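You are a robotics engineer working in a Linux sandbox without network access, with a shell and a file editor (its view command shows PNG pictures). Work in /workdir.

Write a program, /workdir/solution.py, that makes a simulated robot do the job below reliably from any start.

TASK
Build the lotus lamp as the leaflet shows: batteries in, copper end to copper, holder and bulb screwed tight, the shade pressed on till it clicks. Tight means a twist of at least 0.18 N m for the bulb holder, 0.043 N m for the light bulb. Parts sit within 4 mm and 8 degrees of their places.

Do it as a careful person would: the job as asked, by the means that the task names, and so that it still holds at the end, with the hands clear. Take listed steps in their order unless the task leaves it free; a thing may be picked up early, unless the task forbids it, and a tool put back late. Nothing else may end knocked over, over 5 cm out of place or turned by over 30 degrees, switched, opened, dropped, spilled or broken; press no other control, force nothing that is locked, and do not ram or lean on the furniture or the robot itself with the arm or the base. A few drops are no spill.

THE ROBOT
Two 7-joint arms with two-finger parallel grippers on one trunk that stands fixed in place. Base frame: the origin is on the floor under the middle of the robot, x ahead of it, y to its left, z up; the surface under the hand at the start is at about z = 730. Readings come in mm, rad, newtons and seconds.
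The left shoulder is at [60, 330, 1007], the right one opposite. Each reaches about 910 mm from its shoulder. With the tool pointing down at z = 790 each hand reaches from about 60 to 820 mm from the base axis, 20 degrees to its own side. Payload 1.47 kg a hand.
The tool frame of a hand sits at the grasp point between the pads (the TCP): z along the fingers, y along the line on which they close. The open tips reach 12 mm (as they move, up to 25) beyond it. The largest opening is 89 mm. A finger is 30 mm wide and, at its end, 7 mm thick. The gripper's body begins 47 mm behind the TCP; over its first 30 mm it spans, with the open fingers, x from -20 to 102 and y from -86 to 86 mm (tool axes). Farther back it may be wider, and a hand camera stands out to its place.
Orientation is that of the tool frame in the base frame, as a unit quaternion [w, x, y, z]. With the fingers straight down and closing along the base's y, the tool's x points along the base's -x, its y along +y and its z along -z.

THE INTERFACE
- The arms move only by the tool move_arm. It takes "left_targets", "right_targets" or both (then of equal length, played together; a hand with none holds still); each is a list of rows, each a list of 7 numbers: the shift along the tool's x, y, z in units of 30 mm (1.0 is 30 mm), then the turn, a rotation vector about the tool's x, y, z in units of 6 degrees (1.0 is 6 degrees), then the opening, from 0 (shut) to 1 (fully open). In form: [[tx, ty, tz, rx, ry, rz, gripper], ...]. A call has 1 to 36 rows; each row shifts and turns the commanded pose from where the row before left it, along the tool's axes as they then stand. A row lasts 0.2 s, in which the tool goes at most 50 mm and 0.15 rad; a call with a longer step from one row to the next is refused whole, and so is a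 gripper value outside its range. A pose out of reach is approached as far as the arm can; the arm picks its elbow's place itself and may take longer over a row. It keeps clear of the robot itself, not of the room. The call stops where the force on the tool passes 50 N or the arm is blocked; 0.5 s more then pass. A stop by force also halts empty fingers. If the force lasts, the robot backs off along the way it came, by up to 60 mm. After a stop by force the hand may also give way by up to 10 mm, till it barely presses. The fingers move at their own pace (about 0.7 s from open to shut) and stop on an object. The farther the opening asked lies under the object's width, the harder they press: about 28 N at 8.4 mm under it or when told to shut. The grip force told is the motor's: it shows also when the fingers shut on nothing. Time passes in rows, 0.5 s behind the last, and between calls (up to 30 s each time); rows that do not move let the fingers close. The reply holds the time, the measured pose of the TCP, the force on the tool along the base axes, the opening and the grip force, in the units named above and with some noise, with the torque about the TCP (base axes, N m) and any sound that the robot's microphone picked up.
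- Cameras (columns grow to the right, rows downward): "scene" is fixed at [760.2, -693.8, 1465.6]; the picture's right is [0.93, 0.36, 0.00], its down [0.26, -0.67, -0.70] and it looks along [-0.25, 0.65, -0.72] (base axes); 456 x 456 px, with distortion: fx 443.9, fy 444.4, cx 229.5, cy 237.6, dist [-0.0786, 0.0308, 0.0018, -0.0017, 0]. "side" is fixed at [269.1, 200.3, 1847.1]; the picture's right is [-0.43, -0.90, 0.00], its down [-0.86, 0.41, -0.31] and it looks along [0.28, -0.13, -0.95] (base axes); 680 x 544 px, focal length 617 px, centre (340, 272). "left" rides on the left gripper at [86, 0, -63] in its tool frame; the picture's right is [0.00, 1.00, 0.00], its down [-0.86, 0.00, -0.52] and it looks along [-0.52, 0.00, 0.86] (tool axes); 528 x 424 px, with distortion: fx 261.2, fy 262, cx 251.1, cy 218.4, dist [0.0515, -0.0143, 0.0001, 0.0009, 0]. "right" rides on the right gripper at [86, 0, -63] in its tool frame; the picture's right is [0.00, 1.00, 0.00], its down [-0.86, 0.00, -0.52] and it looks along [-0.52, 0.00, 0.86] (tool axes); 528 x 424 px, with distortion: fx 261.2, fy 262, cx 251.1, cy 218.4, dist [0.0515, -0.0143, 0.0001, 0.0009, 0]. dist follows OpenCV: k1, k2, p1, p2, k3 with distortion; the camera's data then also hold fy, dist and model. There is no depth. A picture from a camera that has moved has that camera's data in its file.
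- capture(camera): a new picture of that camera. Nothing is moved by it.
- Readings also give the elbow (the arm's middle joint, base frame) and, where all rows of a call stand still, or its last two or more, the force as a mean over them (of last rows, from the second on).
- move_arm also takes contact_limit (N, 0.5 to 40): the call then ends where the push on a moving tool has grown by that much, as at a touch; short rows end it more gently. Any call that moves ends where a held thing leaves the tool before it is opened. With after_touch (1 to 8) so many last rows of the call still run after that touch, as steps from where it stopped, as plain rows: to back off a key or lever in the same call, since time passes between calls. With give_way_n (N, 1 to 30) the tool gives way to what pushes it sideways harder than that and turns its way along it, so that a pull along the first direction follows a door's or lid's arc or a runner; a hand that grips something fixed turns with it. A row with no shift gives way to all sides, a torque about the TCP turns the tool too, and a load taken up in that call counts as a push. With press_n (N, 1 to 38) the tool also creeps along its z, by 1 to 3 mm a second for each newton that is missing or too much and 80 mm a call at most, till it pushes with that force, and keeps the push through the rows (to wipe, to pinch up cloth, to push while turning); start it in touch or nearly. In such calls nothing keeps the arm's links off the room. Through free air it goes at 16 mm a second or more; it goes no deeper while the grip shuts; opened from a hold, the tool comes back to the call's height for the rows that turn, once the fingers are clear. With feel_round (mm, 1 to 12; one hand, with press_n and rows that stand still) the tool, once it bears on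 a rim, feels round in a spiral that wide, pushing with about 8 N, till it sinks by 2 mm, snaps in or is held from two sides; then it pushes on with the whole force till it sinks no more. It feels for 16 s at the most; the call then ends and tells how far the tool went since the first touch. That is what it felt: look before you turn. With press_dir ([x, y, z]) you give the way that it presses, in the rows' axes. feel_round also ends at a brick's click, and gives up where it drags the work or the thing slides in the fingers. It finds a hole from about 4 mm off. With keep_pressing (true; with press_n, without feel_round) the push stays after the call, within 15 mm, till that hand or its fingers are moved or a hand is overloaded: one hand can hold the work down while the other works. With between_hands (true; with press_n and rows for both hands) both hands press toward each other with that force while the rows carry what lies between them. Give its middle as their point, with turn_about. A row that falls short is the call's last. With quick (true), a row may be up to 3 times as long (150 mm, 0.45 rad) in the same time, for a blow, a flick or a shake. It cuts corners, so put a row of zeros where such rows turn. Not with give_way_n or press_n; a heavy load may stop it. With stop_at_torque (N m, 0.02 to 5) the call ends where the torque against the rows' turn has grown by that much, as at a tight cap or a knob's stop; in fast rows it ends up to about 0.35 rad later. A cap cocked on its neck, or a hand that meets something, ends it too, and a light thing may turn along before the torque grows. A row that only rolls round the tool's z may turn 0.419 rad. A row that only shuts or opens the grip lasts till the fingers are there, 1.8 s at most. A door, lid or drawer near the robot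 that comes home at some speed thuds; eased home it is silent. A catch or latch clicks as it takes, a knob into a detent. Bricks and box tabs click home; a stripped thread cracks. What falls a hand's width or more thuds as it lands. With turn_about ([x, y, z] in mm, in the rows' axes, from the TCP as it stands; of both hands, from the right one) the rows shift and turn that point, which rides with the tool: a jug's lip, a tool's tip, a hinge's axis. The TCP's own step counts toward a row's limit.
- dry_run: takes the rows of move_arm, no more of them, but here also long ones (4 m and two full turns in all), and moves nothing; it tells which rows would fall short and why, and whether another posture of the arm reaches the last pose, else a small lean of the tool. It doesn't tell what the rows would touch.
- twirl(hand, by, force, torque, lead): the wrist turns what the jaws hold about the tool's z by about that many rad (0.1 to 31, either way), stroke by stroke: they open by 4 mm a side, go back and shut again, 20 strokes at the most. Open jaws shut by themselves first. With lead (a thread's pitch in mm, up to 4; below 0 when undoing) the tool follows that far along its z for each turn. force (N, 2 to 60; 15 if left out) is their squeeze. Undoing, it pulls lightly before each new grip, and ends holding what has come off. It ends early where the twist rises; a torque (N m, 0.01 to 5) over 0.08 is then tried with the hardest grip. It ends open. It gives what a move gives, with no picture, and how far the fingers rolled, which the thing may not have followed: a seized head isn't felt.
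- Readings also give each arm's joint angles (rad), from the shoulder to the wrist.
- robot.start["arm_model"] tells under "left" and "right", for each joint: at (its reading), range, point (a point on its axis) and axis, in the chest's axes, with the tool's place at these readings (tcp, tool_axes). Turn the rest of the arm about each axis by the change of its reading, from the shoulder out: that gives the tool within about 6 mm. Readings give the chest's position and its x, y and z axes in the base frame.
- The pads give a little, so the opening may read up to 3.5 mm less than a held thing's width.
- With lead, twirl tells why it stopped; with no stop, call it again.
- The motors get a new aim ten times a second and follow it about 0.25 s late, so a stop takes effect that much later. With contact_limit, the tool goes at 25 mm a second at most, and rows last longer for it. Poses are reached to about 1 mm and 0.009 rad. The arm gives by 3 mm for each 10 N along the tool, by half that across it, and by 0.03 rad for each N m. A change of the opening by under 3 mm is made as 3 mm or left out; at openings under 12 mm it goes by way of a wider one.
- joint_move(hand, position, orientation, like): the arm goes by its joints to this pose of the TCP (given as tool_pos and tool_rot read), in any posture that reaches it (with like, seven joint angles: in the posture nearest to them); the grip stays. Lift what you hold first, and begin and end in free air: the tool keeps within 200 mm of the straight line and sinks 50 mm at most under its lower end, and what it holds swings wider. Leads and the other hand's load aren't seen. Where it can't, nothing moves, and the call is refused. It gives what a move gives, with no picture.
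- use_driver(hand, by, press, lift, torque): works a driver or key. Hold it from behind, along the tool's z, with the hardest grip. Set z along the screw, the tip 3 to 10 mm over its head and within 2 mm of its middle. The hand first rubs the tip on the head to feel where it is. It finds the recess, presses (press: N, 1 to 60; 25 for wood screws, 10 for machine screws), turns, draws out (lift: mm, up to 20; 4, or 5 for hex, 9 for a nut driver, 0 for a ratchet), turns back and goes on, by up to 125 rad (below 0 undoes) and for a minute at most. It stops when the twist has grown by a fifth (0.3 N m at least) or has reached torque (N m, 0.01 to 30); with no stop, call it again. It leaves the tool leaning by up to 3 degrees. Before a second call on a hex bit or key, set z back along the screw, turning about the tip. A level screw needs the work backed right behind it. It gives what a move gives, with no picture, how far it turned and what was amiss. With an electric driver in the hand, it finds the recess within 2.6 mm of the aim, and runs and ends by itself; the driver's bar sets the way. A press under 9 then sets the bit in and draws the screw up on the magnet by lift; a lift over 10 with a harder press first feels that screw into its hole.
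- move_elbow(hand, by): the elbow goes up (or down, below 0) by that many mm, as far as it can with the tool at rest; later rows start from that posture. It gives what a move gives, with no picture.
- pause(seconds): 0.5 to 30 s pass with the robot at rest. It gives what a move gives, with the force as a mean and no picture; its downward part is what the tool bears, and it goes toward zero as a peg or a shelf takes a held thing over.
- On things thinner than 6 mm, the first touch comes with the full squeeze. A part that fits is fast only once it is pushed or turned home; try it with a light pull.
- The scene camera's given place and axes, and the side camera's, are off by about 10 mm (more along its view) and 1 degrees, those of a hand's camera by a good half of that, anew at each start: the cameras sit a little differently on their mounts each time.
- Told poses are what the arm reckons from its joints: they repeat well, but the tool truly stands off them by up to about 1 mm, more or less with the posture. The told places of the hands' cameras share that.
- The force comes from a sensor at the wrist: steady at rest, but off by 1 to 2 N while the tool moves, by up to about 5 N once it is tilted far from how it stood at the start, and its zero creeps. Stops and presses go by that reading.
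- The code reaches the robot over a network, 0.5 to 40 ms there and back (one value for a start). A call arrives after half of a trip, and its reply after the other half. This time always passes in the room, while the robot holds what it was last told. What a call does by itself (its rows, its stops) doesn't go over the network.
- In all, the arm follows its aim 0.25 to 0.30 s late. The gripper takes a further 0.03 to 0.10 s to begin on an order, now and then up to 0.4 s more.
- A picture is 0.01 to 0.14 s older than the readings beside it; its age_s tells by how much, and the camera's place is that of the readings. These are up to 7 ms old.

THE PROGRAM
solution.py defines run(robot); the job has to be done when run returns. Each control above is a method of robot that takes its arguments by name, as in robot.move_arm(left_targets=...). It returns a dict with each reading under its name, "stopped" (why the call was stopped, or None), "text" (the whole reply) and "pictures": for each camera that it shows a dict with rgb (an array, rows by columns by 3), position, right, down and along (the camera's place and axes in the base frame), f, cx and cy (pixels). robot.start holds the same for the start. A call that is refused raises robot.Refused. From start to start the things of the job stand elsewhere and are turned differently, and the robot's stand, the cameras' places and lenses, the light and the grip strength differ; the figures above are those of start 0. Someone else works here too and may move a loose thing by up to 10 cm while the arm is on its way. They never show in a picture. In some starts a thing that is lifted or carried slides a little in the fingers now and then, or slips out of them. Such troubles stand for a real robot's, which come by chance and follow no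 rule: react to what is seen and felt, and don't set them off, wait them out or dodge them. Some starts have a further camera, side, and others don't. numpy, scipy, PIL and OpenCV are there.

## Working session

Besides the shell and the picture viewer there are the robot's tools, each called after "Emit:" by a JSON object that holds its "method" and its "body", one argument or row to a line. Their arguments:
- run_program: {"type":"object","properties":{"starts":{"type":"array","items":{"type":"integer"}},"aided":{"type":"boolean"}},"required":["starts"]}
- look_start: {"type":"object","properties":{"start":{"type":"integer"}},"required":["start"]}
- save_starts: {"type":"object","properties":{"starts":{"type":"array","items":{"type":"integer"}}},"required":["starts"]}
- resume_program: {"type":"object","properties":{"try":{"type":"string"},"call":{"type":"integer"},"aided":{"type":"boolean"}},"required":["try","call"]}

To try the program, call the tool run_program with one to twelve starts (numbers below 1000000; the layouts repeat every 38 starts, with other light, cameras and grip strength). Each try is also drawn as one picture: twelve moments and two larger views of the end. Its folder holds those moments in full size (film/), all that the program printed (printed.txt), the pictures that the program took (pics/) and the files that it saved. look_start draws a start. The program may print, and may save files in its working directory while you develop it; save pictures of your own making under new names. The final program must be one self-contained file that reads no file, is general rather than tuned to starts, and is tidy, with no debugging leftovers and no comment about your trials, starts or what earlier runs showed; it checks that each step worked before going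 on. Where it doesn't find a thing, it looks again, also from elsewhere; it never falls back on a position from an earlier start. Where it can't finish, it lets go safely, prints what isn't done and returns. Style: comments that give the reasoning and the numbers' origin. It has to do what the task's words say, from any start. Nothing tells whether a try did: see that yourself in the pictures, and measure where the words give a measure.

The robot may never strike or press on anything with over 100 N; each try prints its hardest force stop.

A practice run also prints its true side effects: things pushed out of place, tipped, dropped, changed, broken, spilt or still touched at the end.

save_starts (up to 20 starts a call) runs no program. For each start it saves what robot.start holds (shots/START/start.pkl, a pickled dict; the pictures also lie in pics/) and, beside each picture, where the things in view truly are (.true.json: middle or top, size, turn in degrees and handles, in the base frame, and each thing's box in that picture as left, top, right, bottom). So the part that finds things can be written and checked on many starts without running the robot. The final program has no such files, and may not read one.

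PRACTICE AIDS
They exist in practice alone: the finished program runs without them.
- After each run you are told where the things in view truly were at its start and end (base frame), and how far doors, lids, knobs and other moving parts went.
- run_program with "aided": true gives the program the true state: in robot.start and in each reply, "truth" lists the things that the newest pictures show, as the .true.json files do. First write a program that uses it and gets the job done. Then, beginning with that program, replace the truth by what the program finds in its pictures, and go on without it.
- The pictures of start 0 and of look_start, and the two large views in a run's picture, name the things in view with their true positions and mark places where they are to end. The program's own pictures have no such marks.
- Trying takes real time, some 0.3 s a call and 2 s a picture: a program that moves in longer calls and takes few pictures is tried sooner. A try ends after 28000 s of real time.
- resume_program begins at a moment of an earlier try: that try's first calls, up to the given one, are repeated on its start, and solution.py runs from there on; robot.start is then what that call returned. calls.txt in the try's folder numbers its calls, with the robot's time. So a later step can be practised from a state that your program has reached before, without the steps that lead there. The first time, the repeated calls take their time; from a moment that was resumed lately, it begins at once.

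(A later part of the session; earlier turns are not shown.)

```bash
cd /workdir && cat src/a_base.py src/b_arm.py src/c_view.py
```

```text
import itertools

import cv2
import numpy as np
from scipy.optimize import least_squares
from scipy.spatial.transform import Rotation

UP = np.array([0.0, 0.0, 1.0])
TABLE = 730.0           # given height of the table top
BOARD = TABLE + 6       # the two parts boards are 6 mm thick
FULL_GAP = 88.8         # finger gap that the opening 1 reads


class Trouble(Exception):
    """A step did not go as planned; it can be tried again after a fresh look."""


class Askew(Trouble):
    """A part has been seen to sit badly; it can be taken again from there without a fresh look."""


# ---------------------------------------------------------------- geometry
# Poses are 4 x 4 matrices in the base frame, lengths are in mm, angles in degrees.

def unit(v):
    return v / np.maximum(np.linalg.norm(v, axis=-1, keepdims=True), 1e-9)


def wrap(angle, period=360.0):
    return (angle + period / 2) % period - period / 2


def bearing(v):
    return np.degrees(np.arctan2(v[1], v[0]))


def level(angle):
    """The level unit vector with that bearing."""
    return np.array([np.cos(np.radians(angle)), np.sin(np.radians(angle)), 0.0])


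def turn(vector):
    """Rotation matrix of a rotation vector in degrees."""
    return cv2.Rodrigues(np.radians(np.array(vector, float)))[0]


def turn_vector(rot):
    return np.degrees(Rotation.from_matrix(rot).as_rotvec())


def swing(a, b):
    """Rotation vector of the shortest turn that takes direction a to direction b."""
    axis = np.cross(a, b)
    return unit(axis) * np.degrees(np.arctan2(np.linalg.norm(axis), a @ b))


def pose(position=(0, 0, 0), rot=np.eye(3)):
    result = np.eye(4)
    result[:3, :3], result[:3, 3] = rot, position
    return result


def shifted(frame, by):
    return pose(frame[:3, 3] + by, frame[:3, :3])


def carry(frame, points):
    return points @ frame[:3, :3].T + frame[:3, 3]


inverse = np.linalg.inv
FINGERS_DOWN = np.diag([1.0, -1.0, -1.0])


def tool(yaw, lean=0.0):
    """Tool orientation with the camera side toward yaw and the fingers leaning toward that side."""
    return turn(UP * yaw) @ turn([0, -lean, 0]) @ FINGERS_DOWN


def split(rot):
    """A tool orientation as (swing of the fingers from straight down, yaw of the camera side)."""
    tip = swing(-UP, rot[:, 2])
    return tip, bearing(turn(-tip) @ rot[:, 0])


# ---------------------------------------------------------------- the arms

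CAMERA = np.array([86.0, 0.0, -63.0])   # given place of a hand's camera in the tool frame
CAMERA_TILT = 31.0                      # it looks back toward the fingers by this much


def fingertip(gap):
    """How far the tips reach beyond the TCP: they swing on 55 mm links, 12 open and 25 nearly shut."""
    return np.sqrt(55 ** 2 - (gap / 2 - 8.93) ** 2) - 30.04


def gripper_boxes(gap):
    """The hand as boxes (lowest and highest corner) in the tool frame: six for the fingers, then the rest."""
    pad, tip = gap / 2, fingertip(gap)
    finger = np.array([[[-15.5, pad, tip - 11], [15.5, pad + 7.5, tip]],
                       [[-16, pad, tip - 46], [16, pad + 14, tip - 11]],
                       [[-16, pad, tip - 75], [16, pad + 23, tip - 46]]])
    rest = [[[-12, -pad - 45, -100], [12, pad + 45, tip - 60]],     # knuckles
            [[-26, -55, -85], [26, 55, -46]],                       # palm
            [[-60, -48, -330], [42, 48, -83]],                      # motor and wrist
            [[24, -15, -130], [116, 15, -75]],                      # camera on its bracket
            [[76, -15, -75], [104, 15, -62]]]                       # the camera's front
    return np.concatenate([finger, np.sort(finger * [1, -1, 1], axis=1), rest])


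def corners(box):
    return np.array(list(itertools.product(*box.T)))


def hand_cloud(hand):
    return carry(hand, np.vstack([box_edges(*box)[::5, 0] for box in gripper_boxes(FULL_GAP)]))


class Arm:
    """One arm. Rows count from the commanded pose, so that pose is tracked here."""

    def __init__(self, robot, side):
        self.robot, self.side = robot, side
        self.sign = 1 if side == "left" else -1
        self.shoulder = np.array([60.0, 330.0 * self.sign, 1007.0])
        self.mount = np.zeros(6)        # how the camera sits off its told place
        self.heard = ""
        self.read(robot.start)
        self.command, self.adrift = self.pose, False
        self.opening = min(1.0, self.gap / FULL_GAP)

    def read(self, reply):
        w, x, y, z = reply[self.side + "_tool_rot"]
        self.pose = pose(reply[self.side + "_tool_pos"], Rotation.from_quat([x, y, z, w]).as_matrix())
        self.force = np.array(reply[self.side + "_wrist_force"])
        self.gap = reply[self.side + "_finger_gap"]
        self.squeeze = reply[self.side + "_finger_force"]
        self.joints = np.degrees(reply[self.side + "_joint angles"])
        self.elbow = np.array(reply[self.side + "_elbow"])
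        self.stopped = reply.get("stopped") or ""
        self.heard += " ".join(line for line in reply.get("text", "").splitlines() if "heard" in line)

    def distance(self, point):
        return np.linalg.norm(point[..., :2] - self.shoulder[:2], axis=-1)

    def heading(self, point):
        return bearing(point[:2] - self.shoulder[:2])

    def roll(self, goal):
        """About how far the last joint stands from the middle of its range of +-175 degrees."""
        return wrap(split(goal[:3, :3])[1] - self.heading(goal[:3, 3]))

    def wrist(self, goal):
        """Where the forearm ends: 247 up the tool and 76 beside it, toward the shoulder (from the arm's model)."""
        along, joint = goal[:3, 2], goal[:3, 3] - 247 * goal[:3, 2]
        toward = self.shoulder - joint
        return joint + 76 * unit(toward - along * (toward @ along))

    def stretch(self, goal):
        return np.linalg.norm(self.wrist(goal) - self.shoulder)

    def strain(self, goal):
        """A cost that is 0 for an easy pose and grows toward the ends of the arm's range."""
        stretch, roll = self.stretch(goal), abs(self.roll(goal))
        if not 175 < stretch < 638 or roll > 172:
            return np.inf
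        # Where the tool comes into line with the forearm, the wrist may flip over.
        reach = unit(self.wrist(goal) - self.shoulder)
        bend = np.arctan2(goal[:3, 2] @ unit(reach * reach[2] - UP), goal[:3, 2] @ reach) - self.fold(stretch)
        return (0.3 * max(0, stretch - 600, (250 - stretch) / 2) + 6 * max(0, stretch - 630)
                + 0.15 * max(0, roll - 90) + max(0, roll - 140, 4 * (roll - 157))
                + 0.25 * max(0, 20 - np.degrees(bend)))

    @staticmethod
    def fold(stretch):
        """The angle in rad between the forearm (351 long, after an upper arm of 298) and the line to the shoulder."""
        return np.arccos(np.clip((stretch ** 2 + 351 ** 2 - 298 ** 2) / (2 * stretch * 351), -1, 1))

    def forearm(self, goal):
        """Points along the forearm, taking the elbow to be up."""
        wrist, fold = self.wrist(goal), self.fold(self.stretch(goal))
        back = unit(self.shoulder - wrist)
        return np.linspace(wrist, wrist + 351 * (np.cos(fold) * back + np.sin(fold) * unit(UP - back * back[2])), 7)

    def cloud(self):
        """Points on the hand and round the forearm, which is about 110 thick, as they stand."""
        line = np.linspace(self.wrist(self.pose), self.elbow, 10)
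        return np.vstack([hand_cloud(self.pose)] + [line + 55 * way for way in np.r_[np.eye(3), -np.eye(3)]])

    def path(self, goals, step=45.0):
        """Poses, one a row, through the goals. The yaw takes the way round that the last joint allows."""
        at, (tip, yaw) = self.command[:3, 3], split(self.command[:3, :3])
        near = self.heading(at) + self.sign * self.joints[6]
        yaw = near + wrap(yaw - near)
        poses = []
        for goal in goals:
            to, (to_tip, to_yaw) = goal[:3, 3], split(goal[:3, :3])
            if abs(wrap(to_yaw - yaw)) < 25 and np.linalg.norm(to - at) < 150:
                to_yaw = yaw + wrap(to_yaw - yaw)
            else:
                to_yaw = self.heading(to) + self.roll(goal)
            angle = np.linalg.norm(to_tip - tip) + abs(to_yaw - yaw)
            count = int(max(np.linalg.norm(to - at) / step, angle / min(8.0, step))) + 1    # a row may turn 8.6
            for t in np.arange(1, count + 1) / count:
                rot = turn(tip + (to_tip - tip) * t) @ tool(yaw + (to_yaw - yaw) * t)
                poses.append(pose(at + (to - at) * t, rot))
            at, tip, yaw = to, to_tip, to_yaw
        return poses

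    def rows(self, poses):
        steps = [inverse(a) @ b for a, b in zip([self.command] + poses, poses)]
        rows = [np.r_[s[:3, 3] / 30, turn_vector(s[:3, :3]) / 6, self.opening] for s in steps]
        return {self.side + "_targets": np.round(rows, 6).tolist()}

    def can_reach(self, *goals):
        poses = self.path(goals)
        poses = poses[::-(len(poses) // 36 + 1)][::-1]
        verdict = self.robot.dry_run(**self.rows(poses))["text"]
        if "every row is in reach" not in verdict: say("      dry:", len(poses), verdict[:260].replace(chr(10), " "))  # DBG
        return "every row is in reach" in verdict

    def run(self, poses, **options):
        for first in range(0, len(poses), 36):
            batch = poses[first:first + 36]
            self.read(self.robot.move_arm(**self.rows(batch), **options))
            self.command = batch[-1]
            if self.stopped:
                break

    def lose_track(self):
        self.command, self.adrift = self.pose, True

    def move(self, *goals, gap=None, step=45.0, free=True):
        """Goes through the goals and checks the arrival. free: the tool ends touching nothing."""
        if gap is not None:
            self.opening = min(1.0, gap / FULL_GAP)
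        self.run(self.path(goals, step) + [goals[-1]])
        miss = inverse(self.command) @ self.pose
        far = np.linalg.norm(miss[:3, 3]) > 6 or np.linalg.norm(turn_vector(miss[:3, :3])) > 3
        if self.stopped or (far and not self.adrift):
            self.lose_track()
            raise Trouble(f"the {self.side} hand did not arrive ({self.stopped or 'out of reach'})")
        if free:
            # The joints stick by about 0.5 mm, so one reading corrects only a third of the belief.
            share = 1.0 if self.adrift else 0.35
            self.command = self.command @ pose(miss[:3, 3] * share, turn(turn_vector(miss[:3, :3]) * share))
            self.adrift = False

    def touch(self, goal, limit, step=4.0):
        """Goes straight toward the goal; true if a push of that many newtons ended it early."""
        start = self.command[:3, 3]
        self.run(self.path([goal], step), contact_limit=limit)
        if not self.stopped:
            return False
        if "as much as was asked" not in self.stopped:
            self.lose_track()
            raise Trouble(f"the {self.side} hand was stopped ({self.stopped})")
        way = unit(goal[:3, 3] - start)
        self.command = pose(start + way * ((self.pose[:3, 3] - start) @ way), goal[:3, :3])
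        return True

    def fingers(self, gap):
        self.opening = min(1.0, gap / FULL_GAP)
        self.run([self.command] * 3)

    def press(self, newtons, **options):
        """Pushes straight down, however the tool stands."""
        self.run([self.command] * 2, press_n=newtons, press_dir=(-self.command[2, :3]).tolist(), **options)
        self.lose_track()

    def twirl(self, **options):
        """Turns what lies between the fingers clockwise; true once the twist has reached the torque asked."""
        self.read(self.robot.twirl(hand=self.side, **options))
        say("    twirl", self.pose[:3, 3], self.text)  # DBG
        self.lose_track()
        self.opening = min(1.0, self.gap / FULL_GAP)
        return "rose to the torque" in self.stopped

    def pose_at(self, joints):
        """The tool's pose at these joint angles, by the arm's model."""
        model, frame = self.robot.start["arm_model"][self.side], pose(self.shoulder * UP)
        for angle, point, axis in zip(joints - np.degrees(model["at"]), model["point"], model["axis"]):
            frame = frame @ pose(point, turn(angle * np.array(axis))) @ pose(-np.array(point))
        return frame @ pose(model["tcp"], np.transpose(model["tool_axes"]))

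    def rest(self, aside=0):
        """Goes up and beside the work (aside: degrees farther out), into the posture that leaves each joint most room."""
        posture = np.array([-15 - 7 * self.sign - aside, -26, 0, 122, 0, 84, 0])
        if abs(posture - self.joints).max() < 5:
            return
        self.move(self.drawn_in(shifted(self.command, UP * max(0, 1090 - self.command[2, 3]))))
        # Turning a flipped wrist back swings the tool widely, which joint_move allows only in stages.
        flipped = self.joints[5] < 10 or abs(self.joints[4]) > 110
        for joints in np.linspace(self.joints, posture, 5 if flipped else 2)[1:]:
            goal = self.pose_at(joints)
            x, y, z, w = Rotation.from_matrix(goal[:3, :3]).as_quat().tolist()
            self.read(self.robot.joint_move(hand=self.side, position=goal[:3, 3].tolist(),
                                            orientation=[w, x, y, z], like=np.radians(joints).tolist()))
            self.lose_track()
            if self.stopped:
                raise Trouble(f"the {self.side} hand did not get to its rest ({self.stopped})")

    def drawn_in(self, goal):
        """The goal, moved level toward the shoulder as far as the arm's length demands."""
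        while self.stretch(goal) > 625 and self.distance(goal[:3, 3]) > 300:
            goal = shifted(goal, -10 * level(self.heading(goal[:3, 3])))
        return goal

    def look(self):
        return View(self.robot.capture(camera=self.side)["pictures"][self.side], self)


# ---------------------------------------------------------------- pictures

class View:
    """A picture of a hand's camera with the camera's corrected place."""

    def __init__(self, picture, arm):
        self.rgb = np.ascontiguousarray(picture["rgb"], np.uint8)
        self.focal = np.array([picture["f"], picture.get("fy", picture["f"])], float)
        self.centre = np.array([picture["cx"], picture["cy"]], float)
        self.dist = np.array(picture.get("dist", [0] * 5), float)
        axes = Rotation.from_matrix(np.array([picture["right"], picture["down"], picture["along"]]).T)
        self.told = pose(picture["position"], axes.as_matrix())
        self.hand, self.gap = arm.pose, arm.gap
        self.correct(arm.mount)
        # Logarithms make contrast independent of the light's strength: brightness, red-green, yellow-blue.
        log = np.log(cv2.GaussianBlur(self.rgb.astype(np.float32), (0, 0), 0.6) + 16)
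        red, green, blue = cv2.split(log)
        self.tones = np.dstack([log.mean(2), 1.3 * (red - green), 1.3 * ((red + green) / 2 - blue)])

    def correct(self, mount):
        frame = self.told @ small_move(mount)
        self.eye, self.axes = frame[:3, 3], frame[:3, :3]
        self.clear = np.zeros(self.rgb.shape[:2], np.uint8)
        self.clear[3:-3, 3:-3] = 1
        self.hide_hand(self.hand, self.gap)

    def hide(self, points):
        """Leaves out the part of the picture that a convex thing with these corners covers."""
        points = points[(points - self.eye) @ self.axes[:, 2] > 15]
        if len(points) > 2:
            cv2.fillConvexPoly(self.clear, cv2.convexHull(np.round(self.project(points)).astype(np.int32)), 0)

    def hide_hand(self, hand, gap):
        for box in gripper_boxes(gap)[:8]:
            self.hide(carry(hand, corners(box + [[-0.5], [0.5]])))

    def shows(self, points):
        column, row = np.clip(np.round(self.project(points)).astype(int), 0, np.array(self.clear.shape[::-1]) - 1).T
        return self.clear[row, column].T > 0

    def project(self, points):
        q = (points - self.eye) @ self.axes
        depth = np.maximum(q[..., 2], 1e-3)
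        x, y = np.clip(q[..., 0] / depth, -2, 2), np.clip(q[..., 1] / depth, -2, 2)
        k1, k2, p1, p2, k3 = self.dist
        r = np.minimum(x * x + y * y, 3)
        bent = [x * k + 2 * p1 * x * y + p2 * (r + 2 * x * x), y * k + p1 * (r + 2 * y * y) + 2 * p2 * x * y]
        return np.stack(bent, -1) * self.focal + self.centre

    def rays(self, pixels):
        """Unit directions of these pixels in the camera's own axes."""
        flat = ((pixels - self.centre) / self.focal).reshape(-1, 1, 2)
        flat = cv2.undistortPoints(flat, np.eye(3), self.dist).reshape(-1, 2)
        return unit(np.c_[flat, np.ones(len(flat))])

    def sample(self, image, points):
        """Values of the image where a 2D array of points shows; 0 outside the picture."""
        return cv2.remap(image, self.project(points).astype(np.float32), None, cv2.INTER_LINEAR)
```

```bash
cd /workdir && cat src/d_fit.py src/e_parts.py
```

```text
# ---------------------------------------------------------------- shapes and their fit to pictures

def spaced(line, step):
    """Points about a step apart along a broken line, and the line's direction at each."""
    points, ways = [], []
    for a, b in zip(line[:-1], line[1:]):
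        count = max(1, round(np.linalg.norm(b - a) / step))
        points.append(a + (np.arange(count)[:, None] + 0.5) / count * (b - a))
        ways.append(np.tile(unit(b - a), (count, 1)))
    return np.vstack(points), np.vstack(ways)


def circle(radius, height, step):
    angles = np.linspace(0, 2 * np.pi, int(np.clip(2 * np.pi * radius / step, 12, 90)) + 1)
    return np.c_[radius * np.cos(angles), radius * np.sin(angles), np.full(len(angles), height)]


def box_edges(low, high):
    """Rows of point and the normals of the two faces that meet there, along the edges of a box."""
    box, rows = np.array([low, high], float), []
    for axis, i, j in itertools.product(range(3), (0, 1), (0, 1)):
        first, second = (axis + 1) % 3, (axis + 2) % 3
        ends = box.copy()
        ends[:, first], ends[:, second] = box[i, first], box[j, second]
        rows += [[point, (2 * i - 1) * np.eye(3)[first], (2 * j - 1) * np.eye(3)[second]]
                 for point in spaced(ends, 2.5)[0]]
    return np.array(rows)


class Shape:
    """A body turned about z from a profile of (radius, height), with what stands out from it.

    rings are its sharp round edges; petal is half the rim of one of its fold petals;
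    blocks are boxes on it, each there four times, mirrored in x and y.
    """

    def __init__(self, profile, rings, petal=(), fold=1, blocks=()):
        self.profile, self.petal, self.fold = np.array(profile, float), np.array(petal, float), fold
        self.middle = np.array([0, 0, self.profile[[0, -1], 1].mean()])
        wall, ways = spaced(self.profile, 2.0)
        slopes = np.arctan2(-ways[:, 0], ways[:, 1])
        # At a rounded outer corner the outline stays while the normal sweeps from one wall to the next.
        legs = np.diff(self.profile, axis=0)
        legs = np.arctan2(-legs[:, 0], legs[:, 1])
        for corner, before, after in zip(self.profile[1:], legs, legs[1:]):
            if tuple(corner) not in rings:
                sweep = np.arange(before, after, 0.08)[1:]
                wall, slopes = np.vstack([wall, np.tile(corner, (len(sweep), 1))]), np.r_[slopes, sweep]
        self.wall = np.c_[wall, np.cos(slopes), np.sin(slopes)]
        self.blocks = [np.sort(np.array(block) * [x, y, 1], axis=0)
                       for block in blocks for x in (1, -1) for y in (1, -1)]
        self.creases = np.vstack([np.zeros((0, 3, 3))] + [box_edges(*block) for block in self.blocks])
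        lines = [self.petal * [1, side, 1] @ turn(UP * 360 * k / fold).T
                 for k in range(fold) for side in (1, -1) if len(petal)]
        lines += [circle(*ring, 2.0) for ring in rings]
        self.points, self.ways = (np.vstack(column) for column in zip(*(spaced(line, 3.0) for line in lines)))

    def surface(self):
        """Points about 3 mm apart all over the shape."""
        skin = np.vstack([[0, self.profile[0, 1]], self.profile, [0, self.profile[-1, 1]]])
        points = [circle(radius, height, 3.0) for radius, height in np.vstack([spaced(skin, 3.0)[0], self.profile])]
        points += [self.creases[:, 0]]
        if len(self.petal):
            rim = spaced(np.vstack([[10, 5, 3], self.petal]), 3.0)[0]       # petals spring from low on the hub
            # Across its width a petal is cupped, by 0.27 of its half width.
            blade = np.array([(x, y * t, z - 0.27 * y * (1 - t * t))
                              for x, y, z in rim for t in np.linspace(-1, 1, int(y / 1.5) + 2)])
            points += [blade @ turn(UP * 360 * k / self.fold).T for k in range(self.fold)]
        return np.vstack(points)

    def edges(self, eye):
        """The edge points that an eye sees, and for each the direction across the edge."""
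        radius, height, out, up = self.wall.T
        cosine = (radius * out - up * (eye[2] - height)) / np.maximum(out * np.hypot(*eye[:2]), 1e-6)
        grazed = abs(cosine) < 1
        angle = np.arctan2(eye[1], eye[0]) + np.r_[np.arccos(cosine[grazed]), -np.arccos(cosine[grazed])]
        radius, height, out, up = np.tile(self.wall[grazed], (2, 1)).T
        facing = (self.creases[:, 1:] * (eye - self.creases[:, :1])).sum(2) > 0
        outline = self.creases[facing[:, 0] != facing[:, 1]]
        sharp = np.vstack([self.points, outline[:, 0]])
        ways = np.vstack([self.ways, np.cross(outline[:, 1], outline[:, 2])])
        points = np.vstack([np.c_[radius * np.cos(angle), radius * np.sin(angle), height], sharp])
        normals = np.vstack([np.c_[out * np.cos(angle), out * np.sin(angle), up], unit(np.cross(ways, sharp - eye))])
        sight = points[:, None] + unit(eye - points)[:, None] * np.array([[1, 2, 4, 7, 11, 16, 22, 30]]).T
        body = np.interp(sight[..., 2] + 0.02, self.profile[:, 1], self.profile[:, 0], 0, 0)
        seen = (np.hypot(sight[..., 0], sight[..., 1]) > body - 0.25).all(1)
        for low, high in self.blocks:
            seen &= ~((sight > low + 0.05) & (sight < high - 0.05)).all(2).any(1)
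        return points[seen], normals[seen]


class Lines:
    """Straight edges, each given by its ends, which can be fitted like a shape."""

    def __init__(self, ends, step):
        self.points, self.ways = (np.vstack(column) for column in zip(*(spaced(pair, step) for pair in ends)))
        self.middle = self.points.mean(0)

    def edges(self, eye):
        return self.points, unit(np.cross(self.ways, self.points - eye))


def find_edges(shape, frame, views, reach):
    """Looks up to reach mm across each edge of the shape for an edge in the pictures.

    Returns rows of point, normal, offset of the edge found, its weight (0 to 1) and the pixel size.
    """
    steps = np.linspace(-1, 1, 25)
    rows = [np.zeros((0, 9))]
    for view in views:
        points, normals = shape.edges(carry(inverse(frame), view.eye))
        points, normals = carry(frame, points), normals @ frame[:3, :3].T
        clear = view.shows(points)
        points, normals = points[clear], normals[clear]
        if not len(points):
            continue
        pixel = np.linalg.norm(points - view.eye, axis=1) / view.focal[0]
        span = np.maximum(reach, 1.5 * pixel)
        line = points[:, None] + normals[:, None] * (span[:, None] * steps)[..., None]
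        half = (normals * 0.7 * pixel[:, None])[:, None]
        rise = np.linalg.norm(view.sample(view.tones, line + half) - view.sample(view.tones, line - half), axis=2)
        peak = np.zeros_like(rise)
        peak[:, 1:-1] = (rise[:, 1:-1] >= rise[:, :-2]) & (rise[:, 1:-1] > rise[:, 2:])
        each, best = np.arange(len(rise)), np.clip(np.argmax(peak * np.sqrt(rise) * np.exp(-steps ** 2), 1), 1, 23)
        before, top, after = (rise[each, best + k] for k in (-1, 0, 1))
        between = np.clip(0.5 * (before - after) / np.minimum(before - 2 * top + after, -1e-6), -0.5, 0.5)
        # Grain makes steps of about 0.03 in the tones; from 0.18 on an edge is beyond doubt.
        weight = np.clip((top - 0.03) / 0.15, 0, 1) * peak[each, best]
        rows.append(np.c_[points, normals, (steps[best] + between / 12) * span, weight, pixel])
    return np.vstack(rows)


def agreement(shape, frame, views):
    """The share of the shape's edges, 0 to 1, that the pictures show within a pixel of their place."""
    rows = find_edges(shape, frame, views, 0)
    return (rows[:, 7] * np.exp(-0.5 * (rows[:, 6] / rows[:, 8]) ** 2)).sum() / max(len(rows), 30)


def fit(shape, guess, views, reach=4.0, slack=(20, 20, 20, 20, 20, 20), axes=np.eye(3)):
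    """Moves the shape from the guess till its edges lie on those of the pictures.

    slack tells how far the guess may be wrong: mm along the axes, then degrees about them.
    """
    both = np.kron(np.eye(2), axes)
    stiffness = both @ np.diag(np.r_[slack[:3], np.radians(slack[3:])] ** -2.0) @ both.T
    frame = guess
    for span in reach * np.array([1, 1, 0.7, 0.7, 0.5, 0.35, 0.25, 0.2]):
        rows = find_edges(shape, frame, views, span)
        centre = carry(frame, shape.middle)
        slopes = np.c_[rows[:, 3:6], np.cross(rows[:, :3] - centre, rows[:, 3:6])]
        offset, weight, pixel = rows[:, 6:].T
        strayed = np.r_[centre - carry(guess, shape.middle), np.radians(turn_vector(frame[:3, :3] @ guess[:3, :3].T))]
        change = np.zeros(6)
        for narrowing in (2, 3, 4, 5):
            misfit = (offset - slopes @ change) * narrowing / np.maximum(span, 2 * pixel)
            trust = weight / (1 + misfit ** 2) / (2 * pixel) ** 2
            change = np.linalg.solve(slopes.T @ (slopes * trust[:, None]) + stiffness,
                                     slopes.T @ (trust * offset) - stiffness @ strayed)
        frame = pose(centre + change[:3], turn(np.degrees(change[3:]))) @ shifted(frame, -centre)
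    return frame


# ---------------------------------------------------------------- how a camera sits on its hand

# The outline of an open finger as the camera sees it, in the tool frame: its end, the pad's end and far side, its back.
FINGER = np.array([[(15, 47, 10.4), (15, 50.5, 10.4)], [(10, 44.5, 10.8), (-10, 44.5, 10.8)],
                   [(-14.6, 44.5, 6), (-14.6, 44.5, -20)], [(15, 51.8, 8), (15, 51.8, -2)]])
FINGERS = Lines(np.concatenate([FINGER, FINGER * [1, -1, 1]]), 1.0)


def small_move(six):
    """The pose of a shift in mm and a rotation vector in degrees."""
    return pose(six[:3], turn(six[3:]))


def shared_marks(views):
    """Marks that show in two pictures: for each, the pictures' numbers and the rays in their cameras' axes."""
    sift, matcher = cv2.SIFT_create(contrastThreshold=0.015), cv2.BFMatcher()
    found = []
    for number, view in enumerate(views):
        marks, looks = sift.detectAndCompute(cv2.cvtColor(view.rgb, cv2.COLOR_RGB2GRAY), None)
        if len(marks) > 10:
            # OpenCV's SIFT reports its marks a quarter of a pixel too far right and down.
            found.append((number, view.rays(np.array([mark.pt for mark in marks]) - 0.25), looks))
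    pairs = [((a[0], b[0]), (a[1][best.queryIdx], b[1][best.trainIdx]))
             for a, b in itertools.combinations(found, 2)
             for best, second in matcher.knnMatch(a[2], b[2], 2)
             if best.distance < 0.7 * second.distance
             and a[1][best.queryIdx] @ b[1][best.trainIdx] < 0.9999]    # the fingers never move in the picture
    if len(pairs) < 60:
        raise Trouble("the pictures show too little to check the camera")
    return (np.array(column) for column in zip(*pairs))


def calibrate(views):
    """How the camera truly sits on the hand, and the places of the marks that it has seen twice.

    With the right mount the two rays to a mark meet. That tells its turn; the fingers tell its place.
    """
    numbers, rays = shared_marks(views)
    # The given errors of the mount, then those of the arm's pose for each picture.
    spread = np.vstack([[6, 6, 9, 0.6, 0.6, 0.6]] + [[0.6, 0.6, 0.6, 0.1, 0.1, 0.1]] * len(views))

    def lines(errors):
        mount, *strays = errors.reshape(-1, 6) * spread
        cameras = np.array([view.told @ small_move(mount + stray) for view, stray in zip(views, strays)])[numbers]
        return cameras[..., :3, 3], (cameras[..., :3, :3] @ rays[..., None])[..., 0]

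    def misses(errors):
        eyes, ways = lines(errors)
        normals = np.cross(unit(eyes[:, 1] - eyes[:, 0])[:, None], ways)
        return views[0].focal[0] * (normals[:, 0] * ways[:, 1]).sum(1) / np.linalg.norm(normals, axis=(1, 2))

    def residuals(errors, pixels):
        off = misses(errors) / pixels
        return np.r_[np.sign(off) * np.sqrt(np.log1p(off ** 2)), errors]      # false pairs count little

    errors = np.zeros(spread.size)
    for pixels in (5, 2, 0.8, 0.35):
        errors = least_squares(residuals, errors, args=(pixels,), max_nfev=25).x
    mounts = []
    for view in views:
        view.correct(errors[:6] * spread[0])
        view.clear[:] = 1
        seen = fit(FINGERS, view.hand, [view], 5.0, (5, 5, 5, 0.1, 0.1, 0.1), view.hand[:3, :3])
        mount = inverse(view.told) @ view.hand @ inverse(seen) @ pose(view.eye, view.axes)
        mounts.append(np.r_[mount[:3, 3], turn_vector(mount[:3, :3])])

    eyes, ways = lines(errors)
    across = np.cross(ways[:, 0], ways[:, 1])
    square = np.maximum((across ** 2).sum(1), 1e-9)
    depth = (np.cross(eyes[:, 1] - eyes[:, 0], ways[:, 1]) * across).sum(1) / square
    sure = (abs(misses(errors)) < 0.5) & (square > 0.02) & (depth > 0)
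    say("  mounts sd", np.std(mounts, axis=0), "marks", errors[:6] * spread[0], sure.sum())  # DBG
    return np.median(mounts, axis=0), (eyes[:, 0] + ways[:, 0] * depth[:, None])[sure]


# ---------------------------------------------------------------- the parts
# Sizes were measured in close pictures. A part's z runs up its hole from its underside.

# Colours in the pictures' tones, counted from the grey of the table.
MOSS, GREEN, DULL_GREEN, LEAF_GREEN = (-0.7, -0.28, 0), (-0.85, -0.88, 0.1), (-0.9, -0.65, 0.17), (-0.9, -1.2, 0.16)
PINK, PALE_PINK, WHITE, BLACK = (-0.07, 0.72, -0.04), (0.09, 0.29, -0.02), (0.22, 0, 0), (-1.1, 0, 0)
YELLOW, AMBER, BLUE, COPPER = (-0.2, 0.16, 1.3), (-0.35, 0.35, 1.2), (-0.5, -0.32, -0.83), (-0.3, 0.47, 0.73)
GREY, WOOD, SHADED_WOOD = (0, 0, 0), (-0.19, 0.21, 0.45), (-0.9, 0.28, 0.57)


class Kind:
    """A kind of part.

    paints: its colours, each with the heights between which it shows.
    grips: where the pads may close on it, as (width, lowest height for the fingertips, highest height).
    rolls: it may be found lying.
    """

    def __init__(self, name, shape, paints=(), grips=(), rolls=False, cloud=None):
        self.name, self.shape, self.paints, self.grips, self.rolls = name, shape, paints, grips, rolls
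        self.cloud = shape.surface() if cloud is None else cloud
        self.height = shape.profile[-1, 1]
        self.radius = np.linalg.norm(self.cloud[:, :2], axis=1).max()
        self.period = 360 / shape.fold if shape.fold > 1 else 0     # after this turn it looks the same; 0 if round

    def reversed(self, frame):
        """The part's frame with its ends changed round, so that its widest stretch stays in place."""
        radius, height = self.shape.profile.T
        return frame @ pose(2 * UP * height[radius > 0.95 * radius.max()].mean(), turn([180, 0, 0]))


class Thing:
    def __init__(self, kind, frame):
        self.kind, self.frame = kind, frame

    @property
    def centre(self):
        return carry(self.frame, self.kind.shape.middle)

    @property
    def cloud(self):
        return carry(self.frame, self.kind.cloud)


def turned(profile, sharp, *holes, **more):
    """A shape whose profile has sharp edges at the listed corners."""
    return Shape(profile, [profile[k] for k in sharp] + list(holes), **more)


def hub(radius, height, petal=(), fold=1):
    """A ring with the 9 mm hole for the stem; petals hide its lower edge."""
    return turned([(radius, 0), (radius, height)], [1] if petal else [0, 1], (4.3, height), petal=petal, fold=fold)


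STEM_TOP = 228.0
FOOT_PROFILE = [(59.7, 0), (59.7, 12.5), (58.9, 14)]
CRADLE = 25.0           # a battery lies this far beside the stem, along the foot's x, with its axis 21 high
FOOT = Kind("lamp foot", turned(FOOT_PROFILE, [0, 2], fold=2, blocks=[
    [(25.8, CRADLE - 10.2, 14), (29.8, CRADLE + 10.2, 26.5)],       # contact plate
    [(15.5, CRADLE + 7.5, 14), (25.8, CRADLE + 10.2, 22)],          # the fins beside it
    [(15.5, CRADLE - 10.2, 14), (25.8, CRADLE - 7.5, 22)]]), [(MOSS, 0, 99)])
STEM = Kind("stem", turned([(4, 14), (4, STEM_TOP)], [1]), grips=[(8, 207, 226), (8, 218, 227)])
BATTERY = Kind("battery", turned([(6.8, -25), (6.8, 23.2)], [0, 1], (6.8, 9.2)),
               [(BLUE, -99, 9), (COPPER, 10, 99)], [(13.6, -9, 9)], rolls=True)
COVER = Kind("foot cover", turned([(54.4, 0), (54.4, 16.7), (49.7, 23.6), (11.7, 23.61), (11.7, 40)],
                                  [0, 1, 2, 4], (4.3, 40)), [(GREEN, 0, 99)], [(23, 27, 40)])
SLEEVE = Kind("stem sleeve", hub(8.8, 16), [(DULL_GREEN, 0, 99)], [(17.6, 2, 16)], rolls=True)
LEAF = Kind("leaf pair", hub(11, 12, [(14, 10.5, 7.4), (22, 16.9, 10.7), (32, 20.6, 13.5), (42, 20.8, 14.7),
                                      (54, 17.1, 14.5), (66, 9.6, 12.7), (76.3, 0, 9.7)], 2),
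            [(LEAF_GREEN, 0, 99)], [(22, 3, 12)])
CALYX = Kind("calyx", hub(13.2, 14, [(15, 7.7, 3.8), (20, 10, 4.6), (26, 9.8, 5.6), (32, 6.7, 6.1), (39.5, 0, 7)], 5),
             [(LEAF_GREEN, 0, 99)], [(26, 7, 14)])
LARGE = Kind("large petal tier", hub(11.2, 16, [(43.4, 26.1, 16), (56.2, 22, 20.5), (69, 13.2, 25.6),
                                                (81.7, 0, 31.4)], 6), [(PINK, 0, 99)], [(22, 9, 16)])
MEDIUM = Kind("medium petal tier", hub(11.2, 16, [(37.1, 21.8, 19.4), (45.7, 19.6, 24.5), (54.4, 12, 31.9),
                                                  (63, 0, 41.3)], 6), [(PALE_PINK, 0, 99)], [(22, 9.5, 16)])
SMALL = Kind("small petal tier", hub(11.2, 16, [(33.3, 18.3, 23.4), (37.8, 16.2, 27), (42.4, 10.5, 34.3),
                                                (46.9, 0, 45.5)], 6), [(WHITE, 16, 16)], [(22, 10.5, 16)])
SPACER = Kind("spacer", hub(9.2, 9), [(WHITE, 0, 99)], [(18, 1.5, 9)], rolls=True)
CROWN = Kind("stamen crown", hub(12.2, 10), [(YELLOW, 10, 10)], [(42.6, 2, 10)],
             cloud=np.vstack([hub(12.2, 10).surface(), circle(21.3, 3, 3), circle(21.3, 8, 3)]))    # with its stamens
HOLDER = Kind("bulb holder", turned([(16.1, 0), (16.1, 19), (11.8, 19.01), (11.8, 33)], [0, 1, 3], (7.3, 33)),
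              [(BLACK, 0, 99)], [(32, 8, 19), (23.6, 21, 33)], rolls=True)
BULB = Kind("light bulb", turned([(5, 0), (6.3, 2.1), (6.3, 14), (7.6, 14.01), (11.1, 22), (11.3, 35.7), (7.7, 43.4)],
                                 [0, 3, 6]), [(WHITE, 17, 99)], [(22.2, 21, 37)], rolls=True)
SHADE = Kind("shade", turned([(15.7, 0), (17, 8), (20.5, 18), (22, 30), (19.7, 42), (14.5, 52), (6, 60), (3, 63)],
                             [0], (12, 0)), [(AMBER, 0, 99)], [(44, 23, 37)], rolls=True)
STAND = Kind("wooden ring", turned([(13, 0), (13, 10)], [0, 1], (8, 10)), [(SHADED_WOOD, 10, 10)])

# The leaflet's order after the batteries: kind, height of its underside above the table
# (the hubs' heights summed up) and the turn of its petals from the foot's y, across the batteries.
STACK = [(COVER, 14, 0), (SLEEVE, 54, 0), (LEAF, 70, 60), (SLEEVE, 82, 0), (LEAF, 98, 150), (SLEEVE, 110, 0),
         (CALYX, 126, 0), (LARGE, 140, 0), (SPACER, 156, 0), (MEDIUM, 165, 30), (SPACER, 181, 0),
         (SMALL, 190, 0), (CROWN, 206, 0), (HOLDER, 216, 0), (BULB, 236, 0), (SHADE, 236, 0)]
# These stand higher by so much till they are screwed or pressed home.
PROUD = {HOLDER: 4.5, BULB: 6.0, SHADE: 1.2}
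```

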